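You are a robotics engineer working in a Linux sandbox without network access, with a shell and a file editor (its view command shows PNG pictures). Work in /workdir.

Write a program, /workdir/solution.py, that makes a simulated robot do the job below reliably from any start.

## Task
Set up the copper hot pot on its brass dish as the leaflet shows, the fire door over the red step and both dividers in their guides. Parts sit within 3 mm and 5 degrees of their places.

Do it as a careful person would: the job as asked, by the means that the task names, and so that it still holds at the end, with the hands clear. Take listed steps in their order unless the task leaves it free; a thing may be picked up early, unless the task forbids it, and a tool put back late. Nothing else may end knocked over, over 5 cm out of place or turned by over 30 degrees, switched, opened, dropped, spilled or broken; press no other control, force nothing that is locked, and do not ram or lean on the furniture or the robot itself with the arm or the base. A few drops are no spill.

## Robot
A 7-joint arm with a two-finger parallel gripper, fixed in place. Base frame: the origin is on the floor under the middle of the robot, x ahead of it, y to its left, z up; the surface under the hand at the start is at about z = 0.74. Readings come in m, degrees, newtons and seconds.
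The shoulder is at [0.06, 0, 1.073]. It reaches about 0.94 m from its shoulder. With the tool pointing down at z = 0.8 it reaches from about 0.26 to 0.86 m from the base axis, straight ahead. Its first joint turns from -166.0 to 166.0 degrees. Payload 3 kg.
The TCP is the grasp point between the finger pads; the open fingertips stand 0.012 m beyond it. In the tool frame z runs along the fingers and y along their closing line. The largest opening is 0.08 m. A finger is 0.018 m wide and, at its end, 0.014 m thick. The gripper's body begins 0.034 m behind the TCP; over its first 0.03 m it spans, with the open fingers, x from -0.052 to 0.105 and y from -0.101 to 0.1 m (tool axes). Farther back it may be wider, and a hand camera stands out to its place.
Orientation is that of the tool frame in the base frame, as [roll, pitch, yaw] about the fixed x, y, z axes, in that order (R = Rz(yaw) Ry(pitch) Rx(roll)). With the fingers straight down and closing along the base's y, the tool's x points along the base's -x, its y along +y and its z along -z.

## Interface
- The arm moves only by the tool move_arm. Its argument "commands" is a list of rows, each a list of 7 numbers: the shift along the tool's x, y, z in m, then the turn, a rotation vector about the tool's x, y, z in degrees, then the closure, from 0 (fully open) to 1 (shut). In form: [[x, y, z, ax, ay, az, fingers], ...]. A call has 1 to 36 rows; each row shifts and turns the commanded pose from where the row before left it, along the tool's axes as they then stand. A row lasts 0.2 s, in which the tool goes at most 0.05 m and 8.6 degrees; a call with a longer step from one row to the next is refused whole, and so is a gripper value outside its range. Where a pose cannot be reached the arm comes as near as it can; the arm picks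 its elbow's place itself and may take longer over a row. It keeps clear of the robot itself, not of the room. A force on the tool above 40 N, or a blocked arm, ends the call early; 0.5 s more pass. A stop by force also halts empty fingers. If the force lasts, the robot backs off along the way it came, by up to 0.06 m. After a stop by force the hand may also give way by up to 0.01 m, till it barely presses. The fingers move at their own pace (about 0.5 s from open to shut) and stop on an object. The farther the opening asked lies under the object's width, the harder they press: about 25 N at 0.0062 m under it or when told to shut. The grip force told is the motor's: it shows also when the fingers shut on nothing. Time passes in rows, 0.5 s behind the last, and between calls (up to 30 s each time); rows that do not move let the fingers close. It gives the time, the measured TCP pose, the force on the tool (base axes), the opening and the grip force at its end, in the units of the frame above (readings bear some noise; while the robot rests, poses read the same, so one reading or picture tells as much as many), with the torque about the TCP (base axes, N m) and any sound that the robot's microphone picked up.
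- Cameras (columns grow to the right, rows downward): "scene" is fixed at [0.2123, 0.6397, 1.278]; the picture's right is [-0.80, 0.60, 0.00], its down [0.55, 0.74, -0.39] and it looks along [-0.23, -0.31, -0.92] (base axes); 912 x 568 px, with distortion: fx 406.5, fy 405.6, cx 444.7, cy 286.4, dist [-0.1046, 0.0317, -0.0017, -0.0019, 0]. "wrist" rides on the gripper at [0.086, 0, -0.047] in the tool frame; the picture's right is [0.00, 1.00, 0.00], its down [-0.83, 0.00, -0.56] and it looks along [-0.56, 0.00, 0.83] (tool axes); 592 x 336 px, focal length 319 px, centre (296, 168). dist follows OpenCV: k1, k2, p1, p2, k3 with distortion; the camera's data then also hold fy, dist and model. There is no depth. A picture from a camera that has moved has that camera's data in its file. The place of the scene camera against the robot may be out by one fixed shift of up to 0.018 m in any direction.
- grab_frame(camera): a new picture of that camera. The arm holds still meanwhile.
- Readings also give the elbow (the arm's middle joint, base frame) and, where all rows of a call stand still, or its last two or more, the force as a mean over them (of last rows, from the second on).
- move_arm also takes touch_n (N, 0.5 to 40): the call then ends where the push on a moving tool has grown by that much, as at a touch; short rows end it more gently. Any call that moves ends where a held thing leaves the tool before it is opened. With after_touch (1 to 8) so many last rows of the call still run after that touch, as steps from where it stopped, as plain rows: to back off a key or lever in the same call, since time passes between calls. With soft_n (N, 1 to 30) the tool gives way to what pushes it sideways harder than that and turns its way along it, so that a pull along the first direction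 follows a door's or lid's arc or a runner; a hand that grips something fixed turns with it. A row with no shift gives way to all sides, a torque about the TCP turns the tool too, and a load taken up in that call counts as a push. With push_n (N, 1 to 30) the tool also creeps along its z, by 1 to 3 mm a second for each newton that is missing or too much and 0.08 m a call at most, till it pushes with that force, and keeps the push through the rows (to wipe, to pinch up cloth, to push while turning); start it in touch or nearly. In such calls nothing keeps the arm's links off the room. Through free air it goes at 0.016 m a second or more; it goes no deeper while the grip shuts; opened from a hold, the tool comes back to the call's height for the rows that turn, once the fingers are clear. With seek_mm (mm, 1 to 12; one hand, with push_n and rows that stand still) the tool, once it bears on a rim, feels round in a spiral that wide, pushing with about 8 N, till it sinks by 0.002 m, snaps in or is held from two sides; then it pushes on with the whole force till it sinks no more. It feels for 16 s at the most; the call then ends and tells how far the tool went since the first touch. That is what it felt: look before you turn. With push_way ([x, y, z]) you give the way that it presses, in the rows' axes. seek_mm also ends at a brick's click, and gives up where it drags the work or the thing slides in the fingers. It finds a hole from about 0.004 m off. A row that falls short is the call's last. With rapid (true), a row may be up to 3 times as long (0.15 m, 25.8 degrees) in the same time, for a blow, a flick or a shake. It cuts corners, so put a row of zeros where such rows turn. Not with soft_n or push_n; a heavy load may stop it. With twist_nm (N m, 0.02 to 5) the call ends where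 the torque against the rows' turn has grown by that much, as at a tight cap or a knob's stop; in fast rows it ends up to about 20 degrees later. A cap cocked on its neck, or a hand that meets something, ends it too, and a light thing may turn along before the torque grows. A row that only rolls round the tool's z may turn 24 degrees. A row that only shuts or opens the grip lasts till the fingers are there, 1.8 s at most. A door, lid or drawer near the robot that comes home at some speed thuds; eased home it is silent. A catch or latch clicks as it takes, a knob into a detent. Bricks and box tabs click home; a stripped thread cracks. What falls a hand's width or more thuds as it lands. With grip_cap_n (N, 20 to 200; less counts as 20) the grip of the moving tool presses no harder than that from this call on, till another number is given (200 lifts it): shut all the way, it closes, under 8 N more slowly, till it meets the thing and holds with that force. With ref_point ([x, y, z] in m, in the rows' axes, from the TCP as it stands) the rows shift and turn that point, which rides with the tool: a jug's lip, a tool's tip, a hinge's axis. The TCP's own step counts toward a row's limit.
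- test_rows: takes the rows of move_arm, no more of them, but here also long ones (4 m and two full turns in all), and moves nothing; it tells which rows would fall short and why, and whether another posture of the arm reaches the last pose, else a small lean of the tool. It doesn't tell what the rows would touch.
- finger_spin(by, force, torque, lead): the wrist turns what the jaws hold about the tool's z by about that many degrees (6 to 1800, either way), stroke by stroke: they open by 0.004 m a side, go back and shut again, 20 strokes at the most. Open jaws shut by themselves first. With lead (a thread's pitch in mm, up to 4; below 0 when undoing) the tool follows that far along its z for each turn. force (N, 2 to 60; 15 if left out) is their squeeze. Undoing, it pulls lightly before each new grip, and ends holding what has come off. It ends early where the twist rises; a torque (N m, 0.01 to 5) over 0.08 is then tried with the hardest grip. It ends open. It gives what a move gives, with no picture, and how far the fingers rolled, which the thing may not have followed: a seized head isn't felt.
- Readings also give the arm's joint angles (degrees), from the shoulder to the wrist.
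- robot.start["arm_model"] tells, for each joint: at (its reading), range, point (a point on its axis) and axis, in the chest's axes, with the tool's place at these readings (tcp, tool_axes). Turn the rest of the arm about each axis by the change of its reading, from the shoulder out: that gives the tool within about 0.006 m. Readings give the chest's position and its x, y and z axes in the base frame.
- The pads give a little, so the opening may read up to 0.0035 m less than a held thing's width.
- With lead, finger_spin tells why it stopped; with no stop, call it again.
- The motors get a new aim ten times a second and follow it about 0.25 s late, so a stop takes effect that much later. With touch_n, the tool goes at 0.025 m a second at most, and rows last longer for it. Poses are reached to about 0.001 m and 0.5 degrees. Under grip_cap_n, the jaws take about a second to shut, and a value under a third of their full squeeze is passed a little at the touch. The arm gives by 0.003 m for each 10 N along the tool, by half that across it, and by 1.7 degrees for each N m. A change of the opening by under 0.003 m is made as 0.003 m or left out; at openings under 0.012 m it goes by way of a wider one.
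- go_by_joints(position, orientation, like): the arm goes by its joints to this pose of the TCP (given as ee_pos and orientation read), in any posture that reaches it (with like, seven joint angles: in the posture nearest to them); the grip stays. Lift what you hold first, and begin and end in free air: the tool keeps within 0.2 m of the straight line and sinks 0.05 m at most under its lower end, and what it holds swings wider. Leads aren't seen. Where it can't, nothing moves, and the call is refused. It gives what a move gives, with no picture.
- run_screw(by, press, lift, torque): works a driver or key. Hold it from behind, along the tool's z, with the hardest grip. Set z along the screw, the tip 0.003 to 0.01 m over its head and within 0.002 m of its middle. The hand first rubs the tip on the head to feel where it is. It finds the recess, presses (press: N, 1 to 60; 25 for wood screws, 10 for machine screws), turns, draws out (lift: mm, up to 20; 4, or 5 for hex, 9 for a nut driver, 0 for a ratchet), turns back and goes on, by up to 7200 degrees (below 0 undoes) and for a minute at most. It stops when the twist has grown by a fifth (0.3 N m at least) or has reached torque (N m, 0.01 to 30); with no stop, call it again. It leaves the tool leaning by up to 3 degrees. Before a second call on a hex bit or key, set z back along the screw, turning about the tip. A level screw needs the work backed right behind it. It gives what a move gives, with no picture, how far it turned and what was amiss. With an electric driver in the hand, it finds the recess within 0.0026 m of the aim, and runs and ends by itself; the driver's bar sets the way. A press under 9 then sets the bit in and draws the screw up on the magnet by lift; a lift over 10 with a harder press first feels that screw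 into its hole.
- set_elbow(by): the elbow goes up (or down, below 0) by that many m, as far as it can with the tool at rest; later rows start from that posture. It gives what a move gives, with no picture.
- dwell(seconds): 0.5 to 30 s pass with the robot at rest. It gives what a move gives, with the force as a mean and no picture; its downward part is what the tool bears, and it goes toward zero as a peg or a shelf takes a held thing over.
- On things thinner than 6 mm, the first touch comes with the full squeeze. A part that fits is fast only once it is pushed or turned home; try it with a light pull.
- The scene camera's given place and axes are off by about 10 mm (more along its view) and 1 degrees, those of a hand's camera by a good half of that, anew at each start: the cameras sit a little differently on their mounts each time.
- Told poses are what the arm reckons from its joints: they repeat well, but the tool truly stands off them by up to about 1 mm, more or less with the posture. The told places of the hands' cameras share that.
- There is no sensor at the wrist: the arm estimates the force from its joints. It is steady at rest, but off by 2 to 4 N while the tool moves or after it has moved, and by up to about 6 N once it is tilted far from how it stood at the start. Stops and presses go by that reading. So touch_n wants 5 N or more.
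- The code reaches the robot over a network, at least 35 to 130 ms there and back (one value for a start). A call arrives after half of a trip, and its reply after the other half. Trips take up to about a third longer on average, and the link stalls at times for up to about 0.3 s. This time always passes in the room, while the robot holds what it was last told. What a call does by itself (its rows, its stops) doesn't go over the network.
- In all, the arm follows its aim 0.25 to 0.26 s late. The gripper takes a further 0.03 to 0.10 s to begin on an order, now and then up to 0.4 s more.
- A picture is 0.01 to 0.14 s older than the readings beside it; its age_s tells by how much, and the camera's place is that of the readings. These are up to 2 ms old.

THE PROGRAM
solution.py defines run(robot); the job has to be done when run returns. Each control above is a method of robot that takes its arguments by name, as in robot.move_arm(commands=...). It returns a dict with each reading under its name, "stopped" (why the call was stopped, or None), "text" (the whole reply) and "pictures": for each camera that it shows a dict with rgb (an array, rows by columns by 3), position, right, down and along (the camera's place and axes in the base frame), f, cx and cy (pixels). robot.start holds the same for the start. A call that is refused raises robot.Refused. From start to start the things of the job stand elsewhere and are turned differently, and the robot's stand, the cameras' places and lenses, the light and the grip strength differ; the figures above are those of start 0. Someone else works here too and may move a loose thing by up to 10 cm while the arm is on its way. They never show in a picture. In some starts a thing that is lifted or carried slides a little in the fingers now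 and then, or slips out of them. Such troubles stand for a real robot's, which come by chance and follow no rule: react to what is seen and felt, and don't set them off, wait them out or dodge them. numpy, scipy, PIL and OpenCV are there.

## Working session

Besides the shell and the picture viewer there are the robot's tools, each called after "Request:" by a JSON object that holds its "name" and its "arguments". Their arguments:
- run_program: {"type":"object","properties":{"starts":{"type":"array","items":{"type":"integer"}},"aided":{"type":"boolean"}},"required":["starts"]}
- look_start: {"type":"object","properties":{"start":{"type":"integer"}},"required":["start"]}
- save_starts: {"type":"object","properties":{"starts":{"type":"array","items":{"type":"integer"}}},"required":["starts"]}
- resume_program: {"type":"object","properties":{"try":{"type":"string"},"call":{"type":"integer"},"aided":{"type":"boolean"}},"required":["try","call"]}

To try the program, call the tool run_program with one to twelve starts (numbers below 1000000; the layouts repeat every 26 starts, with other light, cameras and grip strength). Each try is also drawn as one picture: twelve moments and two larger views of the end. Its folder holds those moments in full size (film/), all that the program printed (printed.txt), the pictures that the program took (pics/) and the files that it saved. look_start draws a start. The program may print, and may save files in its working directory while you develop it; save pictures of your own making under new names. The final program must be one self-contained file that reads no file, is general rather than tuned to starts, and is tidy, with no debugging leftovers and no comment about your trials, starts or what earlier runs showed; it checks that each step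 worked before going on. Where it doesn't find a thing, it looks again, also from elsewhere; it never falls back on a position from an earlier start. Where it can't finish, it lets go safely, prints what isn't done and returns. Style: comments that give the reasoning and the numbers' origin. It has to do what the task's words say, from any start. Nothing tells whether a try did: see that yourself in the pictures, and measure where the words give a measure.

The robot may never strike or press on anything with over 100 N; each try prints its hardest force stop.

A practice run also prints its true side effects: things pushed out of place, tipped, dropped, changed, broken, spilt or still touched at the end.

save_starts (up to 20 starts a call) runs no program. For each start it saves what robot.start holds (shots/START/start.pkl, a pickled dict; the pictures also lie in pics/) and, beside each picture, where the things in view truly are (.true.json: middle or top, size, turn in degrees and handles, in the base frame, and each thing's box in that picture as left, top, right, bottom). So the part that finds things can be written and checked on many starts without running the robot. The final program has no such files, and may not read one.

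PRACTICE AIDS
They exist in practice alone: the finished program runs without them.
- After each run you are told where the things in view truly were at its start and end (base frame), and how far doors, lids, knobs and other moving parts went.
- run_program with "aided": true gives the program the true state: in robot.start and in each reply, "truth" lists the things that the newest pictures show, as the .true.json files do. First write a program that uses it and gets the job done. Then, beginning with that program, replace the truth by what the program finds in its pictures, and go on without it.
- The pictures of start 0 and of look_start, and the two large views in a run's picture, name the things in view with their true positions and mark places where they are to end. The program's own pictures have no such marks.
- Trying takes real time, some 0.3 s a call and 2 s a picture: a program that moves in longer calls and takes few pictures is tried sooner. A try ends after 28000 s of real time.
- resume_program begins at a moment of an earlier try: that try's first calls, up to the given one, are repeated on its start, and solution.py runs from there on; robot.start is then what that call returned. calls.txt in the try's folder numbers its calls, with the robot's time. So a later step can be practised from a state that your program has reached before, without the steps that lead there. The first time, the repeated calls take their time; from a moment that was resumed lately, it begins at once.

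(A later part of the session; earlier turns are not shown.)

```bash
cd /workdir && ls && ls src dev && wc -l src/* && ls -d tries/* 2>/dev/null | tail -15; ls
```

```text
__pycache__
dev
pics
runs
shots
solution.py
src
start0
dev:
base.py
bias.py
build.sh
cache
cal0.py
col.py
crop.py
drops.py
e_job_old.py
fk.py
geo.py
inner.py
lg.py
lids.py
lint.py
m.py
mc.py
mkdiv.py
mont.py
o1.py
o10.py
o11.py
o12.py
o13.py
o14.py
o15.py
o16.py
o17.py
o18.py
o19.py
o1b.py
o2.py
o3.py
o4.py
o5.py
o6.py
o7.py
o8.py
o9.py
off.py
p.py
rect.py
replay.py
resume.py
resume2.py
rz.py
seats.py
side.py
src_v1
src_v2
sub.py
t1.py
tail.py
tail_full.py
tail_survey.py
tdiv.py
tdiv.sh
vt.py

src:
0_doc.py
a_geometry.py
b_shapes.py
c_vision.py
d_arm.py
e_leaflet.py
f_table.py
g_finder.py
h_job.py
     9 src/0_doc.py
    95 src/a_geometry.py
   271 src/b_shapes.py
   339 src/c_vision.py
   233 src/d_arm.py
   200 src/e_leaflet.py
   364 src/f_table.py
   226 src/g_finder.py
   381 src/h_job.py
  2118 total
__pycache__
dev
pics
runs
shots
solution.py
src
start0
```

```bash
cd /workdir && cat src/0_doc.py src/a_geometry.py src/b_shapes.py
```

```text
"""Set up the copper hot pot on its brass dish, in the order of the leaflet.

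Each part is known by its shape. The hand camera, calibrated on the dish, finds it by laying
that shape's edges over pictures from two sides. The hand then takes it with a grip that has
room at both ends of the way, lowers it by touch into its seat and lets go. Two more pictures
tell whether it sits right; if it does not, or has been moved or dropped, it is found and taken
again. Lengths are in m and angles in degrees, unless a comment says otherwise.
"""

import collections
import contextlib
import functools
import itertools

import cv2
import numpy as np
from scipy.spatial.transform import Rotation

MM = 0.001
UP = np.array([0.0, 0.0, 1.0])


# ---------------------------------------------------------------- geometry

def turn(axis, degrees):
    """The rotation matrix for a turn about a unit axis."""
    return Rotation.from_rotvec(np.asarray(axis, float) * np.radians(degrees)).as_matrix()


def unit(v):
    return v / (np.linalg.norm(v, axis=-1, keepdims=True) + 1e-12)


def level(degrees):
    """The level unit vector that points toward this heading."""
    return np.array([np.cos(np.radians(degrees)), np.sin(np.radians(degrees)), 0.0])


def heading_of(v):
    return float(np.degrees(np.arctan2(v[1], v[0])))


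def wrap(degrees, period=360.0):
    return (degrees + period / 2) % period - period / 2


def angle_between(a, b):
    return float(np.degrees(np.arccos(np.clip(np.dot(unit(a), unit(b)), -1, 1))))


def swing(a, b):
    """The shortest rotation that takes direction a to direction b."""
    axis = np.cross(a, b)
    if np.linalg.norm(axis) < 1e-9:
        axis = np.cross(a, [0.6, 0.8, 0.0])
    return turn(unit(axis), angle_between(a, b))


def lattice(*ranges):
    """All points with their x, y, z taken from the three lists."""
    return np.array(list(itertools.product(*ranges)), float)


class Pose:
    """A frame: its origin p and its axes, the columns of R."""

    def __init__(self, p=(0, 0, 0), R=np.eye(3)):
        self.p, self.R = np.array(p, float), np.array(R, float)

    def __call__(self, points):
        return np.asarray(points) @ self.R.T + self.p

    def __mul__(self, other):
        return Pose(self(other.p), self.R @ other.R)

    def local(self, points):
        return (points - self.p) @ self.R

    def inverse(self):
        return Pose(-self.p @ self.R, self.R.T)

    def shifted(self, by):
        return Pose(self.p + by, self.R)

    def turned(self, R, pivot):
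        return Pose(pivot + R @ (self.p - pivot), R @ self.R)

    @property
    def axis(self):
        return self.R[:, 2]

    @property
    def tilt(self):
        return angle_between(self.axis, UP)

    @property
    def yaw(self):
        return heading_of(swing(self.axis, UP) @ self.R[:, 0])


def upright(p, yaw):
    return Pose(p, turn(UP, yaw))


# ---------------------------------------------------------------- the parts
# Each part has its origin in the middle of its foot and z up. The figures are
# mm, measured on the parts. An edge is an array of rows [point, direction].

SPACING = 3.0   # mm between the sample points of an edge


def line(*corners):
    """The edge that runs straight from corner to corner."""
    rows = []
    for a, b in zip(np.array(corners[:-1], float), np.array(corners[1:], float)):
        n = max(1, round(np.linalg.norm(b - a) / SPACING))
        rows += [[(a + (b - a) * (i + 0.5) / n) * MM, unit(b - a)] for i in range(n)]
    return np.array(rows)


def polar(r, degrees, z):
    return r * level(degrees) + z * UP


def arc(r, z, start=0.0, end=360.0):
    """An edge round the axis. Big circles need no more than 90 points."""
    n = max(2, round(min(np.radians(r) / SPACING, 0.25) * (end - start)))
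    angles = start + (np.arange(n) + 0.5) * (end - start) / n
    return np.array([[polar(r, a, z) * MM, level(a + 90)] for a in angles])


def both_sides(edge):
    """An edge together with its twin half a turn round the axis."""
    return np.concatenate([edge, edge * [-1, -1, 1]])


def rings(*circles):
    return np.concatenate([arc(r, z) for r, z in circles])


class Shape:
    """What a part looks like and the room that it takes.

    edges: where the picture changes sharply. skin: for each colour, places that show it.
    keys, key_skin: those of them that tell how the part is turned.
    period: the turn after which it looks the same, 0 for a round part.
    fittings: blocks that stand out from it, as (size, middle of the foot).
    feigned: the share of its edges that other things of its colour can feign.
    flips: the turns about its x axis after which it looks much the same.
    """

    def __init__(self, name, hull, edges=None, skin=None, keys=None, key_skin=None, period=0,
                 fittings=(), feigned=0.36, flips=()):
        self.name, self.hull, self.period, self.feigned = name, hull, period, feigned
        self.edges, self.skin, self.flips = edges, skin or {}, flips
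        self.fittings = [(Box(name, size), Pose(np.array(at) * MM)) for size, at in fittings]
        self.keys, self.key_skin = keys, key_skin or {}
        self.radius = np.hypot(hull[:, 0], hull[:, 1]).max()
        self.height = hull[:, 2].max()
        self.middle = UP * self.height / 2
        self.rolls = isinstance(self, Turned) and self.radius < 0.03
        self.span = np.hypot(self.radius, self.height / 2)   # of a ball that holds it
        # Tilting lifts its middle up to the tilt from which it still rights itself. Beyond
        # that the middle sinks, down to the tilt at which it lies on its side.
        sinks = np.diff([-((hull - self.middle) @ turn([0, 1, 0], a)[2]).min() for a in range(181)]) < 0
        self.rights = sinks.argmax()
        self.lies = self.rights + sinks[self.rights:].argmin()

    def distance(self, points):
        """How far points (own frame) are from the part; below 0 inside it."""
        raise NotImplementedError

    def posed(self, middle, R):
        """The pose that has its middle at this point."""
        return Pose(middle - R @ self.middle, R)

    def flipped(self, pose, degrees=180):
        return self.posed(pose(self.middle), pose.R @ turn([1, 0, 0], degrees))

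    def colours(self, pose):
        """Its skin as it shows at this pose."""
        return self.skin

    def limbs(self, eye):
        """The edges where a curved wall turns out of the sight of this eye."""
        return np.empty((0, 2, 3))

    def hides(self, points, eye):
        """Which of the points (own frame) the part hides from the eye."""
        toward = unit(eye - points)
        nearest = ((self.middle - points) * toward).sum(axis=1)
        steps = np.arange(0, 2 * min(self.span, 0.11), 1.5 * MM)
        along = np.minimum(np.maximum(nearest - self.span, 1.5 * MM)[:, None] + steps,
                           np.linalg.norm(eye - points, axis=1)[:, None])
        return self.distance(points[:, None] + toward[:, None] * along[..., None]).min(axis=1) < -0.6 * MM


class Turned(Shape):
    """A part that is its section, a counter-clockwise polygon of (r, z), spun round z."""

    CELL, BORDER = 0.25, 40.0   # mm: grain and margin of the table of distances

    def __init__(self, name, section, **looks):
        self.section = np.array(section, float)
        outline = [np.linspace(a, b, int(np.linalg.norm(b - a) / 20) + 1, endpoint=False)
                   for a, b in zip(self.section, np.roll(self.section, -1, axis=0))]
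        hull = [arc(r, z)[::3, 0] for r, z in np.concatenate(outline) if r > 0]
        super().__init__(name, np.concatenate(hull), **looks)
        cells = (self.section + [0, self.BORDER]) / self.CELL
        size = (cells.max(axis=0) + self.BORDER / self.CELL).astype(int)
        solid = np.zeros(size[::-1], np.uint8)
        cv2.fillPoly(solid, [np.round(cells).astype(np.int32)], 1)
        outside, inside = (cv2.distanceTransform(m, cv2.DIST_L2, 5) for m in (1 - solid, solid))
        self.table = (outside - np.maximum(inside - 1, 0)) * self.CELL * MM

    def distance(self, points):
        cell = self.CELL * MM
        i = np.hypot(points[..., 0], points[..., 1]) / cell + 0.5
        j = (points[..., 2] + self.BORDER * MM) / cell + 0.5
        rows, columns = self.table.shape
        return self.table[np.clip(j.astype(int), 0, rows - 1),
                          np.minimum(i.astype(int), columns - 1)]

    def limbs(self, eye):
        out, height, toward = np.hypot(eye[0], eye[1]) / MM, eye[2] / MM, heading_of(eye)
        found = [super().limbs(eye)]
        for (r0, z0), (r1, z1) in zip(self.section, self.section[1:]):
            if z1 - z0 > 3.5:   # an outer wall that is long enough to be seen
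                cosine = (r0 + (r1 - r0) / (z1 - z0) * (height - z0)) / max(out, 1e-6)
                if abs(cosine) < 1:
                    for a in toward + np.degrees(np.arccos(cosine)) * np.array([-1, 1]):
                        found.append(line(polar(r0, a, z0), polar(r1, a, z1)))
        return np.concatenate(found)


class Box(Shape):
    """A part that is a plain block of this size."""

    def __init__(self, name, size, **looks):
        self.half = np.array(size) * MM / 2
        hull = lattice(*[np.linspace(-h, h, min(int(h / 0.004), 5) + 2) for h in self.half])
        super().__init__(name, hull + UP * self.half[2], **looks)

    def distance(self, points):
        beyond = np.abs(points - self.middle) - self.half
        return np.linalg.norm(np.maximum(beyond, 0), axis=-1) + np.minimum(beyond.max(axis=-1), 0)


class Plate(Box):
    """A thin block of bright steel. It shows grey where it looks upward, within 50 degrees or so:
    on a face while it lies, on its upper edge while it stands. The rest mirrors the board."""

    def colours(self, pose):
        up = pose.R[2]
        x, y, z = self.half / MM * np.where(up < 0, -1, 1)
        if abs(up[0]) > 0.65:
            strips = [[(x, -0.85 * y, k * z), (x, 0.85 * y, k * z)] for k in (-0.8, 0, 0.8)]
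        elif abs(up[1]) > abs(up[2]):
            strips = [[(0, y, -0.9 * z), (0, y, 0.9 * z)]]
        else:
            strips = [[(0, -0.96 * y, z), (0, 0.96 * y, z)]]
        return {'steel': np.concatenate([line(*strip) for strip in strips + self.middle / MM])}

    def hides(self, points, eye):
        # Seen within 6 degrees of edge-on, its far edges fall in with the near ones and must not count twice.
        return super().hides(points, eye) | (self.distance(points + 0.02 * unit(eye - points)) < 0.002)


# The board's front edge, toward -y, is the robot's side. Two racks on it hold the dividers.
BOARD = Box(
    'bamboo board', (740, 340, 12),
    edges=line((-370, -170, 12), (370, -170, 12), (370, 170, 12), (-370, 170, 12), (-370, -170, 12))[::3],
    fittings=[((13, 37, 13), (x, -115, 12)) for x in (230, 310)])
RACKS = [place for _, place in BOARD.fittings]
DISH_ON_BOARD = Pose([0, 0.045, BOARD.height])   # a first guess, till the board itself is found

DISH = Turned(
    'brass dish',
    [(0, 0), (73, 0), (85, 12), (85, 14), (82, 14), (72, 4), (50, 4), (50, 10), (49, 12),
     (47, 12), (47, 4), (28, 4), (28, 8), (26, 8), (25, 4), (0, 4)],
    edges=rings((85, 14), (82, 14), (72, 4), (47, 12), (26, 8)),
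    skin={'brass': rings((78, 10), (37, 4), (12, 4))},
    keys=np.concatenate([
        line((-13, -50, 17), (13, -50, 17)), line((-13, -66, 17), (13, -66, 17)),
        line((-17, -50, 13), (-17, -66, 13)), line((17, -50, 13), (17, -66, 13))]),
    key_skin={'red': np.concatenate([line((-15, y, 16), (15, y, 16)) for y in (-53, -58, -63)])},
    period=360, fittings=[((34, 16, 13), (0, -58, 4))])

HOLDER = Turned(
    'fuel holder',
    [(0, 0), (24, 0), (24, 21), (23, 22), (21, 22), (20.5, 20), (20.5, 3), (0, 3)],
    edges=rings((24, 1), (23.8, 21.2), (21, 22), (20.5, 3.4)),
    skin={'steel': rings((22, 22), (14, 3), (14, 0))},
    flips=[180])

BLOCK = Turned(
    'fuel block',
    [(0, 0), (17, 0), (18.5, 1.5), (18.5, 26.5), (17, 28), (0, 28)],
    edges=rings((18.5, 1.6), (18.5, 26.4)),
    skin={'pink': rings((13, 0), (18.5, 7), (18.5, 21), (13, 28))})

BURNER = Turned(
    'burner ring',
    [(25, 0), (28, 0), (28, 23), (25, 26), (11.5, 26), (11.5, 22), (22, 22), (22, 8), (25, 8)],
    edges=rings((28, 0), (28, 23), (25, 26), (11.5, 26), (25, 0)),
    skin={'black': rings((28, 6), (28, 18), (21, 26), (18, 22))},
    flips=[180])

# The fire door, 46 degrees wide and 41 high, faces -y. The pot's keys go into two
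# notches on the x axis, 16 degrees wide and 8 deep. A brass band runs round over the door.
DOOR = [(-113, 0), (-113, 30), (-110, 36), (-102, 40.5), (-90, 41), (-78, 40.5), (-70, 36),
        (-67, 30), (-67, 0)]
STAND = Turned(
    'fire stand',
    [(51.7, 0), (55.3, 0), (55.3, 62), (51.7, 62)],
    edges=rings((51.7, 62), (55.3, 62), (55.5, 47.7), (56, 44), (55.3, 0), (51.7, 0)),
    skin={'copper': rings((55.3, 55), (51.7, 50), (55.3, 14), (51.7, 14))},
    keys=np.concatenate(
        [line(*[polar(r, a, z) for a, z in DOOR]) for r in (51.7, 55.3)]
        + [both_sides(line(*[polar(r, a, z) for a, z in ((-8, 62), (-8, 54), (8, 54), (8, 62))]))
           for r in (51.7, 55.3)]
        + [both_sides(line(polar(51.7, a, 62), polar(55.3, a, 62))) for a in (-8, 8)]),
    key_skin={'not copper': np.concatenate(
        [arc(r, z, -108, -72) for r in (51.7, 55.3) for z in (8, 20, 32)])},
    period=360, flips=[180])

# The handles lie on the x axis, the guides for the dividers on the y axis.
POT = Turned(
    'copper pot',
    [(47, 0), (50, 0), (50, 8), (72, 8), (83, 20), (88, 61), (97, 61), (97, 64), (86, 64),
     (81, 22), (71, 12), (28, 12), (25, 50), (21, 80), (20.5, 102), (18.3, 102), (18.3, 80),
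     (25, 8), (47, 8)],
    edges=rings((97, 64), (86, 64), (20.5, 102), (18.3, 102)),
    skin={'steel': rings((91, 64), (50, 12)), 'copper': rings((21, 90), (24, 60))},
    keys=both_sides(np.concatenate(
        [line((x, -11, 52), (x, 11, 52)) for x in (110, 115)]
        + [line((x, y0, 50), (x, y1, 50)) for x in (-4, 4) for y0, y1 in ((27, 35), (73, 83))])),
    key_skin={'brass': both_sides(line((98, -18, 52), (107, -18, 52), (112.5, -12, 52),
                                       (112.5, 12, 52), (107, 18, 52), (98, 18, 52)))},
    period=180,
    fittings=[((10, 10, 38), (0, y, 12)) for y in (-78, -31, 31, 78)]
    + [((28, 44, 8), (x, 0, 48)) for x in (-102, 102)])

# The corners at its foot are cut off.
PLATE = [(-17, 0), (17, 0), (25, 8), (25, 42.5), (23.5, 44), (-23.5, 44), (-25, 42.5), (-25, 8), (-17, 0)]
DIVIDER = Plate(
    'broth divider', (3, 50, 44),
    edges=np.concatenate([line(*[(x, y, z) for y, z in PLATE]) for x in (-1.5, 1.5)]),
    skin={'steel': line((0, -24, 44), (0, 24, 44))},
    period=180, feigned=0.46, flips=[90, 180, 270])

LID = Turned(
    'ring lid',
    [(81, 0), (84, 0), (84, 6), (92, 6), (92, 7.5), (26, 27), (26, 36), (22, 36), (22, 24),
     (81, 6)],
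    edges=rings((92, 7.5), (62.5, 16.5), (57, 18), (26, 36), (22, 36)),
    skin={'copper': rings((78, 11.7), (42, 22.3))})

FLUE = Turned(
    'flue pipe',
    [(13, 0), (15, 0), (16.5, 2), (16.5, 10), (21.3, 10), (21.3, 14), (19.7, 17), (18.3, 59),
     (20, 60), (20, 63), (16, 63), (16, 20), (13, 10)],
    edges=rings((20, 63), (16, 63), (21.3, 10), (15.5, 0.5), (13, 0)),
    skin={'copper': rings((18.6, 52), (19, 38), (19.5, 24))},
    feigned=0.42, flips=[180])

CAP = Turned(
    'damper cap',
    [(0, 0), (13, 0), (14.5, 2), (14.5, 7), (21, 7), (21, 8.5), (6, 14), (8, 16), (8, 26),
     (5.5, 29), (0, 29)],
    edges=rings((21, 8), (13.5, 0.5), (7.5, 15), (7.7, 26.5), (5.5, 29)),
    skin={'brass': rings((17, 10), (12, 11.9), (18, 7), (9, 0)), 'dark': rings((8, 21), (3, 29))},
    feigned=0.45)
```

```bash
cd /workdir && cat src/d_arm.py src/e_leaflet.py
```

```text
# ---------------------------------------------------------------- the arm

SHOULDER = np.array([0.06, 0.0, 1.073])
STRETCH = 0.713        # upper arm and forearm reach 0.719 m; the rest keeps the elbow bent
FOLD = 0.27            # so near to the shoulder the wrist comes with the elbow 15 degrees off its stop
BEARINGS = (-100, 190)  # the last joint allows -119 to 209 degrees; the elbow takes a share
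POST = 116             # from this heading on, the forearm comes near the post on the robot's mount
WIDE = 0.08            # the largest opening
BALL = 0.065 * unit(lattice([-1, 0, 1], [-1, 0, 1], [-1, 0]))   # the underside of a thick joint


class Trouble(Exception):
    """A step went wrong in a way that a fresh look and another try may mend."""


class Bumped(Trouble):
    """The arm has run into something."""


def pointing_down(heading, lean=0):
    """The tool's axes with the camera facing the heading and the fingers straight down,
    or leaning from there about their closing line."""
    return np.column_stack([-level(heading), level(heading + 90), -UP]) @ turn([0, 1, 0], lean)


def finger_depth(lean):
    """How far under the TCP leaning fingers reach: their tips stand 12 mm beyond it, and
    their corners 9 mm beside it."""
    return np.abs(level(lean)) @ [0.012, 0.009, 0]


def azimuth(p):
    return heading_of(p - SHOULDER)


def split(tool):
    """A tool's turn as its lean off the vertical (a rotation vector) and its bearing.

    The bearing is the camera's heading less the arm's, which is what the last joint sets.
    """
    lean = swing(-UP, tool.axis)
    heading = heading_of(-lean.T @ tool.R[:, 0])
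    middle = np.mean(BEARINGS)
    return Rotation.from_matrix(lean).as_rotvec(), middle + wrap(heading - azimuth(tool.p) - middle)


def posture(tool):
    """With the elbow up: the wrist's centre, the forearm's direction and the side it comes from.

    By arm_model the wrist is 0.207 m behind the TCP and 0.088 m off its axis, upper arm and
    forearm span 0.327 and 0.393 m, and the forearm's axis is 12 degrees steeper than its span.
    """
    back = tool.p - 0.207 * tool.axis
    forearm = back - SHOULDER
    for _ in range(3):
        side = unit(tool.axis * (forearm @ tool.axis) - forearm)
        wrist = back + 0.088 * side
        out = np.linalg.norm(wrist - SHOULDER)
        dip = np.degrees(np.arccos(min((0.393 ** 2 + out ** 2 - 0.327 ** 2) / (2 * 0.393 * out), 1))) + 12
        forearm = turn(level(azimuth(wrist) + 90), dip) @ unit(wrist - SHOULDER)
    return wrist, forearm, side


def overreach(tool):
    return np.linalg.norm(posture(tool)[0] - SHOULDER) - STRETCH


def reachable(tool):
    """Whether the arm gets there with the elbow up and the wrist bent its usual way."""
    wrist, forearm, side = posture(tool)
    twist = -heading_of(side @ tool.R)
    return (FOLD < np.linalg.norm(wrist - SHOULDER) < STRETCH and angle_between(forearm, tool.axis) > 12
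            and side @ level(azimuth(wrist)) < -0.2 and BEARINGS[0] <= split(tool)[1] <= BEARINGS[1]
            and abs(wrap(twist + np.mean(BEARINGS))) < 155 and azimuth(wrist) < POST)


def drawn_in(tool):
    """The same pose, moved toward the shoulder if the arm would be overstretched."""
    excess = max(overreach(tool) - 0.003, 0)
    return tool.shifted(-excess * level(azimuth(tool.p)))


def awkwardness(tool):
    """What a pose costs: leaning, and a last joint far from the middle of its range."""
    lean, bearing = split(tool)
    return np.degrees(np.linalg.norm(lean)) / 8 + (abs(bearing - 20) / 90) ** 2


def viewpoint(target, bearing, distance, pitch):
    """The tool's pose for looking at a point, tipped toward the robot where that is far.

    With the fingers straight down the camera looks down at a pitch of 56 degrees.
    """
    R = pointing_down(azimuth(target) + bearing, pitch - 56)
    tool = Pose(target - R @ CAMERA([0, 0, distance]), R)
    for _ in range(20):
        if overreach(tool) > -0.01:
            tool = tool.turned(turn(level(azimuth(target) + 90), -2), target)
    return tool


def lookout(heading):
    """The tool's pose for looking out along a heading, 0.08 m over the finished hot pot's height."""
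    return Pose([*(SHOULDER + 0.46 * level(heading))[:2], 1.08], pointing_down(heading))


def between(a, b, stride):
    """Poses on the way from a to b, turning the way round that the last joint allows."""
    (lean_a, bearing_a), (lean_b, bearing_b) = split(a), split(b)
    start, end = azimuth(a.p) + bearing_a, azimuth(b.p) + bearing_b
    degrees = abs(end - start) + np.degrees(np.linalg.norm(lean_b - lean_a))
    # A row may turn 8.6 degrees; slow rows turn less.
    n = int(max(np.linalg.norm(b.p - a.p) / stride, degrees / min(7.5, 300 * stride))) + 1
    return [Pose(a.p + s * (b.p - a.p),
                 Rotation.from_rotvec(lean_a + s * (lean_b - lean_a)).as_matrix()
                 @ pointing_down(start + s * (end - start))) for s in np.arange(1, n + 1) / n]


@functools.lru_cache
def hand_points(opening):
    """Points on the outside of fingers, gripper and wrist in the tool frame."""
    gap = opening / 2 / MM
    finger = [lattice([-9, 0, 9], [gap, gap + thick / 2, gap + thick], [z])
              for z, thick in ((6, 14), (0, 15), (-8, 17), (-16, 20), (-25, 24))]
    # On the fingertip they lie closer together than any rim is thick.
    finger = np.concatenate(finger + [lattice([-9, 0, 9], np.linspace(gap, gap + 14, 7), [12])])
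    across = np.linspace(-101, 101, 21)
    return MM * np.concatenate([
        finger, finger * [1, -1, 1],
        lattice([-18, 0, 18], across, [-34]), lattice([-24, 24], across, [-48, -70, -95]),
        lattice([-30, -41, -52], [-18, 0, 18], [-45, -78]),                  # the box on its back
        [[x, y, z] for x, z in ((40, -70), (55, -70), (70, -63), (85, -54), (101, -45), (115, -70))
         for y in (-20, 0, 20)],                                             # the hand camera
        [polar(r, a, z) for r, z in ((55, -110), (55, -150), (60, -200)) for a in range(0, 360, 30)]])


def arm_points(tool, opening):
    """The same in the base frame, with balls for the wrist and for the forearm, which passes on its left.

    The arm picks its elbow's place itself, so they may be swung some 30 degrees round the tool.
    """
    wrist, forearm, side = posture(tool)
    left = np.cross(tool.axis, side)
    centres = np.array([wrist, wrist + 0.075 * left, wrist + 0.06 * left - 0.1 * forearm]) - tool.p
    centres = tool.p + np.concatenate([centres @ turn(tool.axis, a).T for a in (-20, 35)])
    return np.concatenate([tool(hand_points(opening)), (centres[:, None] + BALL).reshape(-1, 3)])


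class Arm:
    """Moves the tool through poses of the base frame and watches over what it holds."""

    def __init__(self, robot):
        self.robot, self.reading = robot, robot.start
        self.opening = WIDE   # the one asked
        self.held = None      # the width of what is held
        self.run = 0          # how far the hand has to draw back before it can rise

    @property
    def tool(self):
        return Pose(self.reading['ee_pos'],
                    Rotation.from_euler('xyz', self.reading['orientation'], degrees=True).as_matrix())

    @property
    def width(self):
        return self.reading['grip_width']

    def rows(self, goals, stride):
        rows, at = [], self.tool
        for goal in goals:
            for pose in between(at, goal, stride):
                change = at.inverse() * pose
                spin = Rotation.from_matrix(change.R).as_rotvec(degrees=True)
                rows.append([*change.p.tolist(), *spin.tolist(), 1 - self.opening / WIDE])
                at = pose
        return rows

    def send(self, rows, **options):
        """Run rows and tell whether they were stopped."""
        for i in range(0, len(rows), 36):
            self.reading = self.robot.move_arm(commands=rows[i:i + 36], **options)
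            # Empty fingers shut: the width falls by at least half.
            if self.held and self.width < self.held / 2:
                self.held = None
                raise Trouble('it slipped out of the fingers')
            if self.reading['stopped']:
                return True
        return False

    def move(self, *goals, stride=0.04):
        """Go through free air. A still row at the end lets the arm settle."""
        rows = self.rows(goals, stride)
        if self.send(rows + [[0.0] * 6 + rows[-1][6:]]):
            raise Bumped('a move was stopped: ' + self.reading['stopped'])
        if np.linalg.norm(self.tool.p - goals[-1].p) > 0.01:
            raise Trouble('the arm fell short of its goal')

    def feel(self, goal, stride, newtons):
        """Go slowly till something is touched, and tell how far short of the goal that is.

        The force reading wanders by 4 N, so 6 N is the lightest touch. Never feel on from a
        touch: parts that jam can turn a small push into a hard one.
        """
        self.send(self.rows([goal], stride), touch_n=newtons)
        return np.linalg.norm(self.tool.p - goal.p)

    def set_fingers(self, opening):
        self.opening, self.held = opening, None
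        self.send([[0.0] * 6 + [1 - opening / WIDE]])

    def back_off(self):
        """Draw the fingers back, by 0.04 m at least."""
        run, self.run = max(self.run, 0.04), 0
        self.move(drawn_in(self.tool.shifted(-run * self.tool.axis)), stride=0.008)

    def rise(self):
        """Go straight up, to 0.08 m over the finished hot pot."""
        self.send(self.rows([drawn_in(Pose([*self.tool.p[:2], 1.08], self.tool.R))], 0.02))

    @property
    def tangled(self):
        """Whether the elbow or the wrist has swung round, so that joints will run into their stops."""
        joints = self.reading['joint angles']
        return abs(joints[2]) > 75 or abs(joints[4]) > 100

    def untangle(self):
        """Bring the arm back to its usual posture, high over the table."""
        heading = min(azimuth(self.tool.p), POST - 10)
        self.rise()
        self.reading = self.robot.go_by_joints(
            position=(SHOULDER + 0.5 * level(heading)).tolist(), orientation=[180, 0, wrap(heading + 180)],
            like=[heading, -5, 0, 125, 0, 60, 0])


# ---------------------------------------------------------------- the leaflet

class Grip:
    """A way to hold a part: the tool's pose in the part's frame, and the part's width there.

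    cost tells how poor a hold it is, in the units of awkwardness. In a grip that is not
    square to it, the part may turn as the fingers close.
    """

    def __init__(self, tool, width, cost=0.0, square=True):
        self.tool, self.width = tool, width
        self.lean = angle_between(tool.axis, -UP)
        self.cost = cost + square * self.lean / 6
        # The pads give by up to 3.5 mm, and more on a narrow edge.
        self.least = max(width - 0.006 if square else 0, width / 2)
        # The fingers go round a thin wall with 5 mm a side, round other things with 9 mm.
        self.opening = min(width + (0.018 if width > 0.01 else 0.011), WIDE)


class Part:
    """A part and its place in the leaflet. Lengths are given in mm.

    base, seat: the part that it goes on, and where its foot then is in that part's frame.
    entry: how far over its seat it may first touch. falls: how far over its seat it may be let
    go; the least one is taken for which the hand has room. width, tip: its width where it is held,
    and how near to its foot the fingertips come. waist: the height and width at which it can be
    held from any side, should it have fallen over. hides: the parts that it covers up. true:
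    how near to the dish's axis it should come, where more parts build on it.
    """

    def __init__(self, shape, base=None, seat=(0, 0, 0), entry=0, falls=(0,), width=0, tip=0, waist=(),
                 hides=(), true=0):
        self.shape, self.name, self.base, self.hides, self.true = shape, shape.name, base, hides, true * MM
        self.seat, self.waist = Pose(np.array(seat) * MM), np.array(waist) * MM
        self.entry, self.falls, self.width, self.tip = entry * MM, np.array(falls) * MM, width * MM, tip * MM
        self.pose = None      # where it is, as far as is known
        self.last = None      # where its middle was when it went missing, till it is seen closely
        self.searches = 0     # made since then
        self.misses = []      # places that a close look found empty
        self.reaches = []     # the poses in which the tool has gone for it
        self.seatings = 0     # how often it has been put in
        self.knocked = False  # it has fallen on the stack, or something has fallen near it there
        self.placed = False

    @property
    def middle(self):
        return self.pose(self.shape.middle)

    def lose(self):
        if self.last is None:
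            self.last = self.middle
        self.pose, self.placed = None, False

    def tried(self, tool):
        """How often the tool has gone for it in much the same pose: within 15 mm and some 20 degrees."""
        return sum(np.linalg.norm(tool.p - other.p) < 0.015 and np.abs(tool.R - other.R).max() < 0.35
                   for other in self.reaches)

    def suppose(self, pose, plan, *arguments):
        """What the plan would give if the part had this pose."""
        real, self.pose = self.pose, pose
        found = plan(*arguments)
        self.pose = real
        return found

    def headings(self):
        """The camera's headings round a round part, beginning with a level closing line."""
        return heading_of(self.pose.R[2]) + np.arange(0, 360, 15)

    def grips(self):
        """The grips from above, with which it can be put in."""
        if self.shape is STAND:
            # Too wide for the jaws: pinch its wall, 30 degrees or more away from the notches.
            holds = [(polar(0.0535, a, 0), a + side, 0) for a in range(0, 360, 15)
                     if abs(wrap(a, 180)) >= 30 for side in (-90, 90)]
        elif self.shape is DIVIDER:
            # Off its middle, if the hand needs that to pass the chimney. A hold nearer to its top
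            # leaves it little way to slide, and so costs more than as much of a fall in the guides.
            holds = [(np.array([0, y, z]) * MM, a, abs(y) / 8 + z / 2)
                     for a in (90, 270) for y in (0, -8, 8, -15, 15) for z in (0, 6, 12)]
        elif self.shape is LID:
            # At the edge of the arm's reach, the pads, 18 mm wide, may take its neck short of the middle.
            holds = [(MM * off * level(a), a, abs(off)) for a in self.headings() for off in (0, -3, 3, -6, 6)]
        else:
            # In the holder, only the block's top is free.
            rises = (0, 0.007) if self.shape is BLOCK else (0,)
            holds = [(z * UP, a, z / 0.002) for a in self.headings() for z in rises]
        return [Grip(Pose(at + UP * (self.tip + finger_depth(lean)), pointing_down(heading, lean)),
                     self.width, cost)
                for at, heading, cost in holds for lean in range(-48, 49, 8)]

    def rescue_grips(self):
        """The other grips, with which it can be turned up again."""
        if self.shape is STAND:
            # Its wall from the foot, or else from rim to rim; both away from the door.
            by_foot = [Grip(STAND.flipped(Pose()) * grip.tool, grip.width) for grip in self.grips()
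                       if abs(wrap(heading_of(grip.tool.p) - 90)) > 40]
            across = [Pose(polar(0.053, a, 0.031), np.column_stack([s * level(a + 90), -s * UP, -level(a)]))
                      for a in range(0, 360, 15) if abs(wrap(a, 180)) >= 30 and abs(wrap(a + 90)) > 40
                      for s in (-1, 1)]
            return by_foot + [Grip(tool, STAND.height) for tool in across]
        if self.shape is DIVIDER:
            # By two edges, from one face, with the fingers' corners 0.5 mm short of the other face.
            grips = []
            for face, spin, lean in itertools.product((-90, 90), (0, 90, 180, 270), range(-60, 61, 5)):
                R = turn([0, 1, 0], face) @ pointing_down(spin, lean)
                x = np.sign(face) * (finger_depth(lean) - MM)
                grips += [Grip(Pose([x, 0, z], R), 0.044 if spin % 180 else 0.05, z / 0.01)
                          for z in ([0.022] if spin % 180 else [0.03, 0.037])]
            # While it stands or leans, also over its upper edge, whichever that is, and 15 mm deep.
            for flip, heading in itertools.product((0, 90, 180, 270), repeat=2):
                across, high = (0.044, 0.05) if flip % 180 else (0.05, 0.044)
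                at = DIVIDER.middle + UP * (high / 2 - 0.003)
                grips += [Grip(DIVIDER.flipped(Pose(), flip) * Pose(at, pointing_down(heading, lean)),
                               self.width if heading % 180 else across, 3) for lean in range(-24, 25, 8)]
            return grips
        if not len(self.waist):
            return []
        height, width = self.waist
        axes = [pointing_down(a, lean) for a in self.headings() for lean in range(-160, 161, 8)]
        return [Grip(Pose(height * UP - back * R[:, 2], R), width, back / 0.008)
                for R in axes for back in (0, 0.004, 0.008)]

    def pinches(self):
        """Grips across it as it lies, from any side. They serve only to shift it."""
        if self.shape is DIVIDER:
            return self.rescue_grips()
        grips, hull = [], self.pose(self.shape.hull) - self.middle
        for heading in heading_of(self.pose.axis) + np.arange(0, 360, 15):
            across = level(heading + 90)
            ends = hull @ across
            centre = self.middle + across * (ends.max() + ends.min()) / 2
            # A round wall has to be taken near its middle; flat ends hold anywhere.
            backs = (0, 4, 8, 14, 20) if abs(across @ self.pose.axis) > 0.99 else (0, 4, 8)
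            axes = [pointing_down(heading, lean) for lean in range(-56, 57, 8)]
            grips += [Grip(self.pose.inverse() * Pose(centre - back * MM * R[:, 2], R), np.ptp(ends),
                           back / 8, square=False) for R in axes for back in backs]
        return [grip for grip in grips if grip.width < WIDE - 0.004]

    @property
    def dish(self):
        return self.base.dish if self.base else self

    def place(self, pull=0.7 * MM):
        """Its seat on its base. Each seat has over 1 mm of play, and so much of that may go
        toward the dish's axis, so that errors do not add up along the stack."""
        base, dish = self.base.pose, self.dish.pose
        back = (dish.p - base.p) * [1, 1, 0]
        back = back * min(1, pull / (np.linalg.norm(back) + 1e-9))
        yaw = dish.yaw + wrap(base.yaw - dish.yaw, 180) * bool(self.base.shape.period)
        return upright(base.p + back, yaw) * self.seat

    def goals(self):
        """The poses in which to put it down on its seat."""
        place = self.place()
        miss = self.pose.p - place.p
        if self.seatings and np.linalg.norm(miss) < 0.003:
            # It is only being set truer. The arm's errors partly repeat, so aim against half of the last one.
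            place = place.shifted(-miss * [0.5, 0.5, 0])
        return [place * upright((0, 0, 0), a) for a in range(0, 360, self.shape.period or 15)]

    def turn_from(self, pose):
        return abs(wrap(self.pose.yaw - pose.yaw, self.shape.period)) if self.shape.period else 0

    def seated(self):
        """Whether it is within the task's 3 mm and 5 degrees of its seat, less a degree for the measuring."""
        if not self.base:
            return True
        place = self.place(0)
        off = np.linalg.norm(place.local(self.middle) - self.shape.middle)
        # Only a divider's top edge shows clearly. Its guides keep it more upright than pictures can tell.
        if off > 0.003 or self.pose.tilt > (8 if self.shape is DIVIDER else 4) or self.turn_from(place) > 4:
            return False
        if self.knocked or not self.true:
            return True
        # Errors add up along the stack, so it is worth another try to get it truer to the dish.
        # The demand eases with each try.
        off, ease = np.linalg.norm((self.pose.p - self.dish.pose.p)[:2]), 0.7 * (self.seatings - 1)
        return off < self.true + ease * MM and self.turn_from(self.dish.pose) < 2.2 + ease


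def leaflet():
    """The parts in the order of the leaflet's steps."""
    dish = Part(DISH)
    holder = Part(HOLDER, dish, (0, 0, 5), entry=4, width=48, tip=10, waist=(11, 48))
    block = Part(BLOCK, holder, (0, 0, 4), entry=19, falls=range(13), width=37, tip=13, waist=(14, 37))
    burner = Part(BURNER, holder, (0, 0, 14), entry=17, width=56, tip=10, waist=(12, 56),
                  hides=(holder, block))
    stand = Part(STAND, dish, (0, 0, 5), entry=13, width=4, tip=28, true=1.4)
    pot = Part(POT, stand, (0, 0, 54), entry=8, width=44, tip=72, hides=(dish, burner, stand), true=1.8)
    near, far = (Part(DIVIDER, pot, (0, y, 12), entry=38, falls=range(23), width=3, tip=24)
                 for y in (-54, 54))
    lid = Part(LID, pot, (0, 0, 58), entry=44, width=52, tip=28, hides=(pot, near, far), true=2.1)
    # Pressed on its top, the loose stack shifts. Heights are known to 1.5 mm, so the last two
    # are let go that much early.
    flue = Part(FLUE, pot, (0, 0, 92), entry=10, falls=[1.5], width=38, tip=30, waist=(34, 39))
    cap = Part(CAP, flue, (0, 0, 56.5), entry=7, falls=[1.5], width=16, tip=15, waist=(8, 42))
    return [dish, holder, block, burner, stand, pot, near, far, lid, flue, cap]
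```

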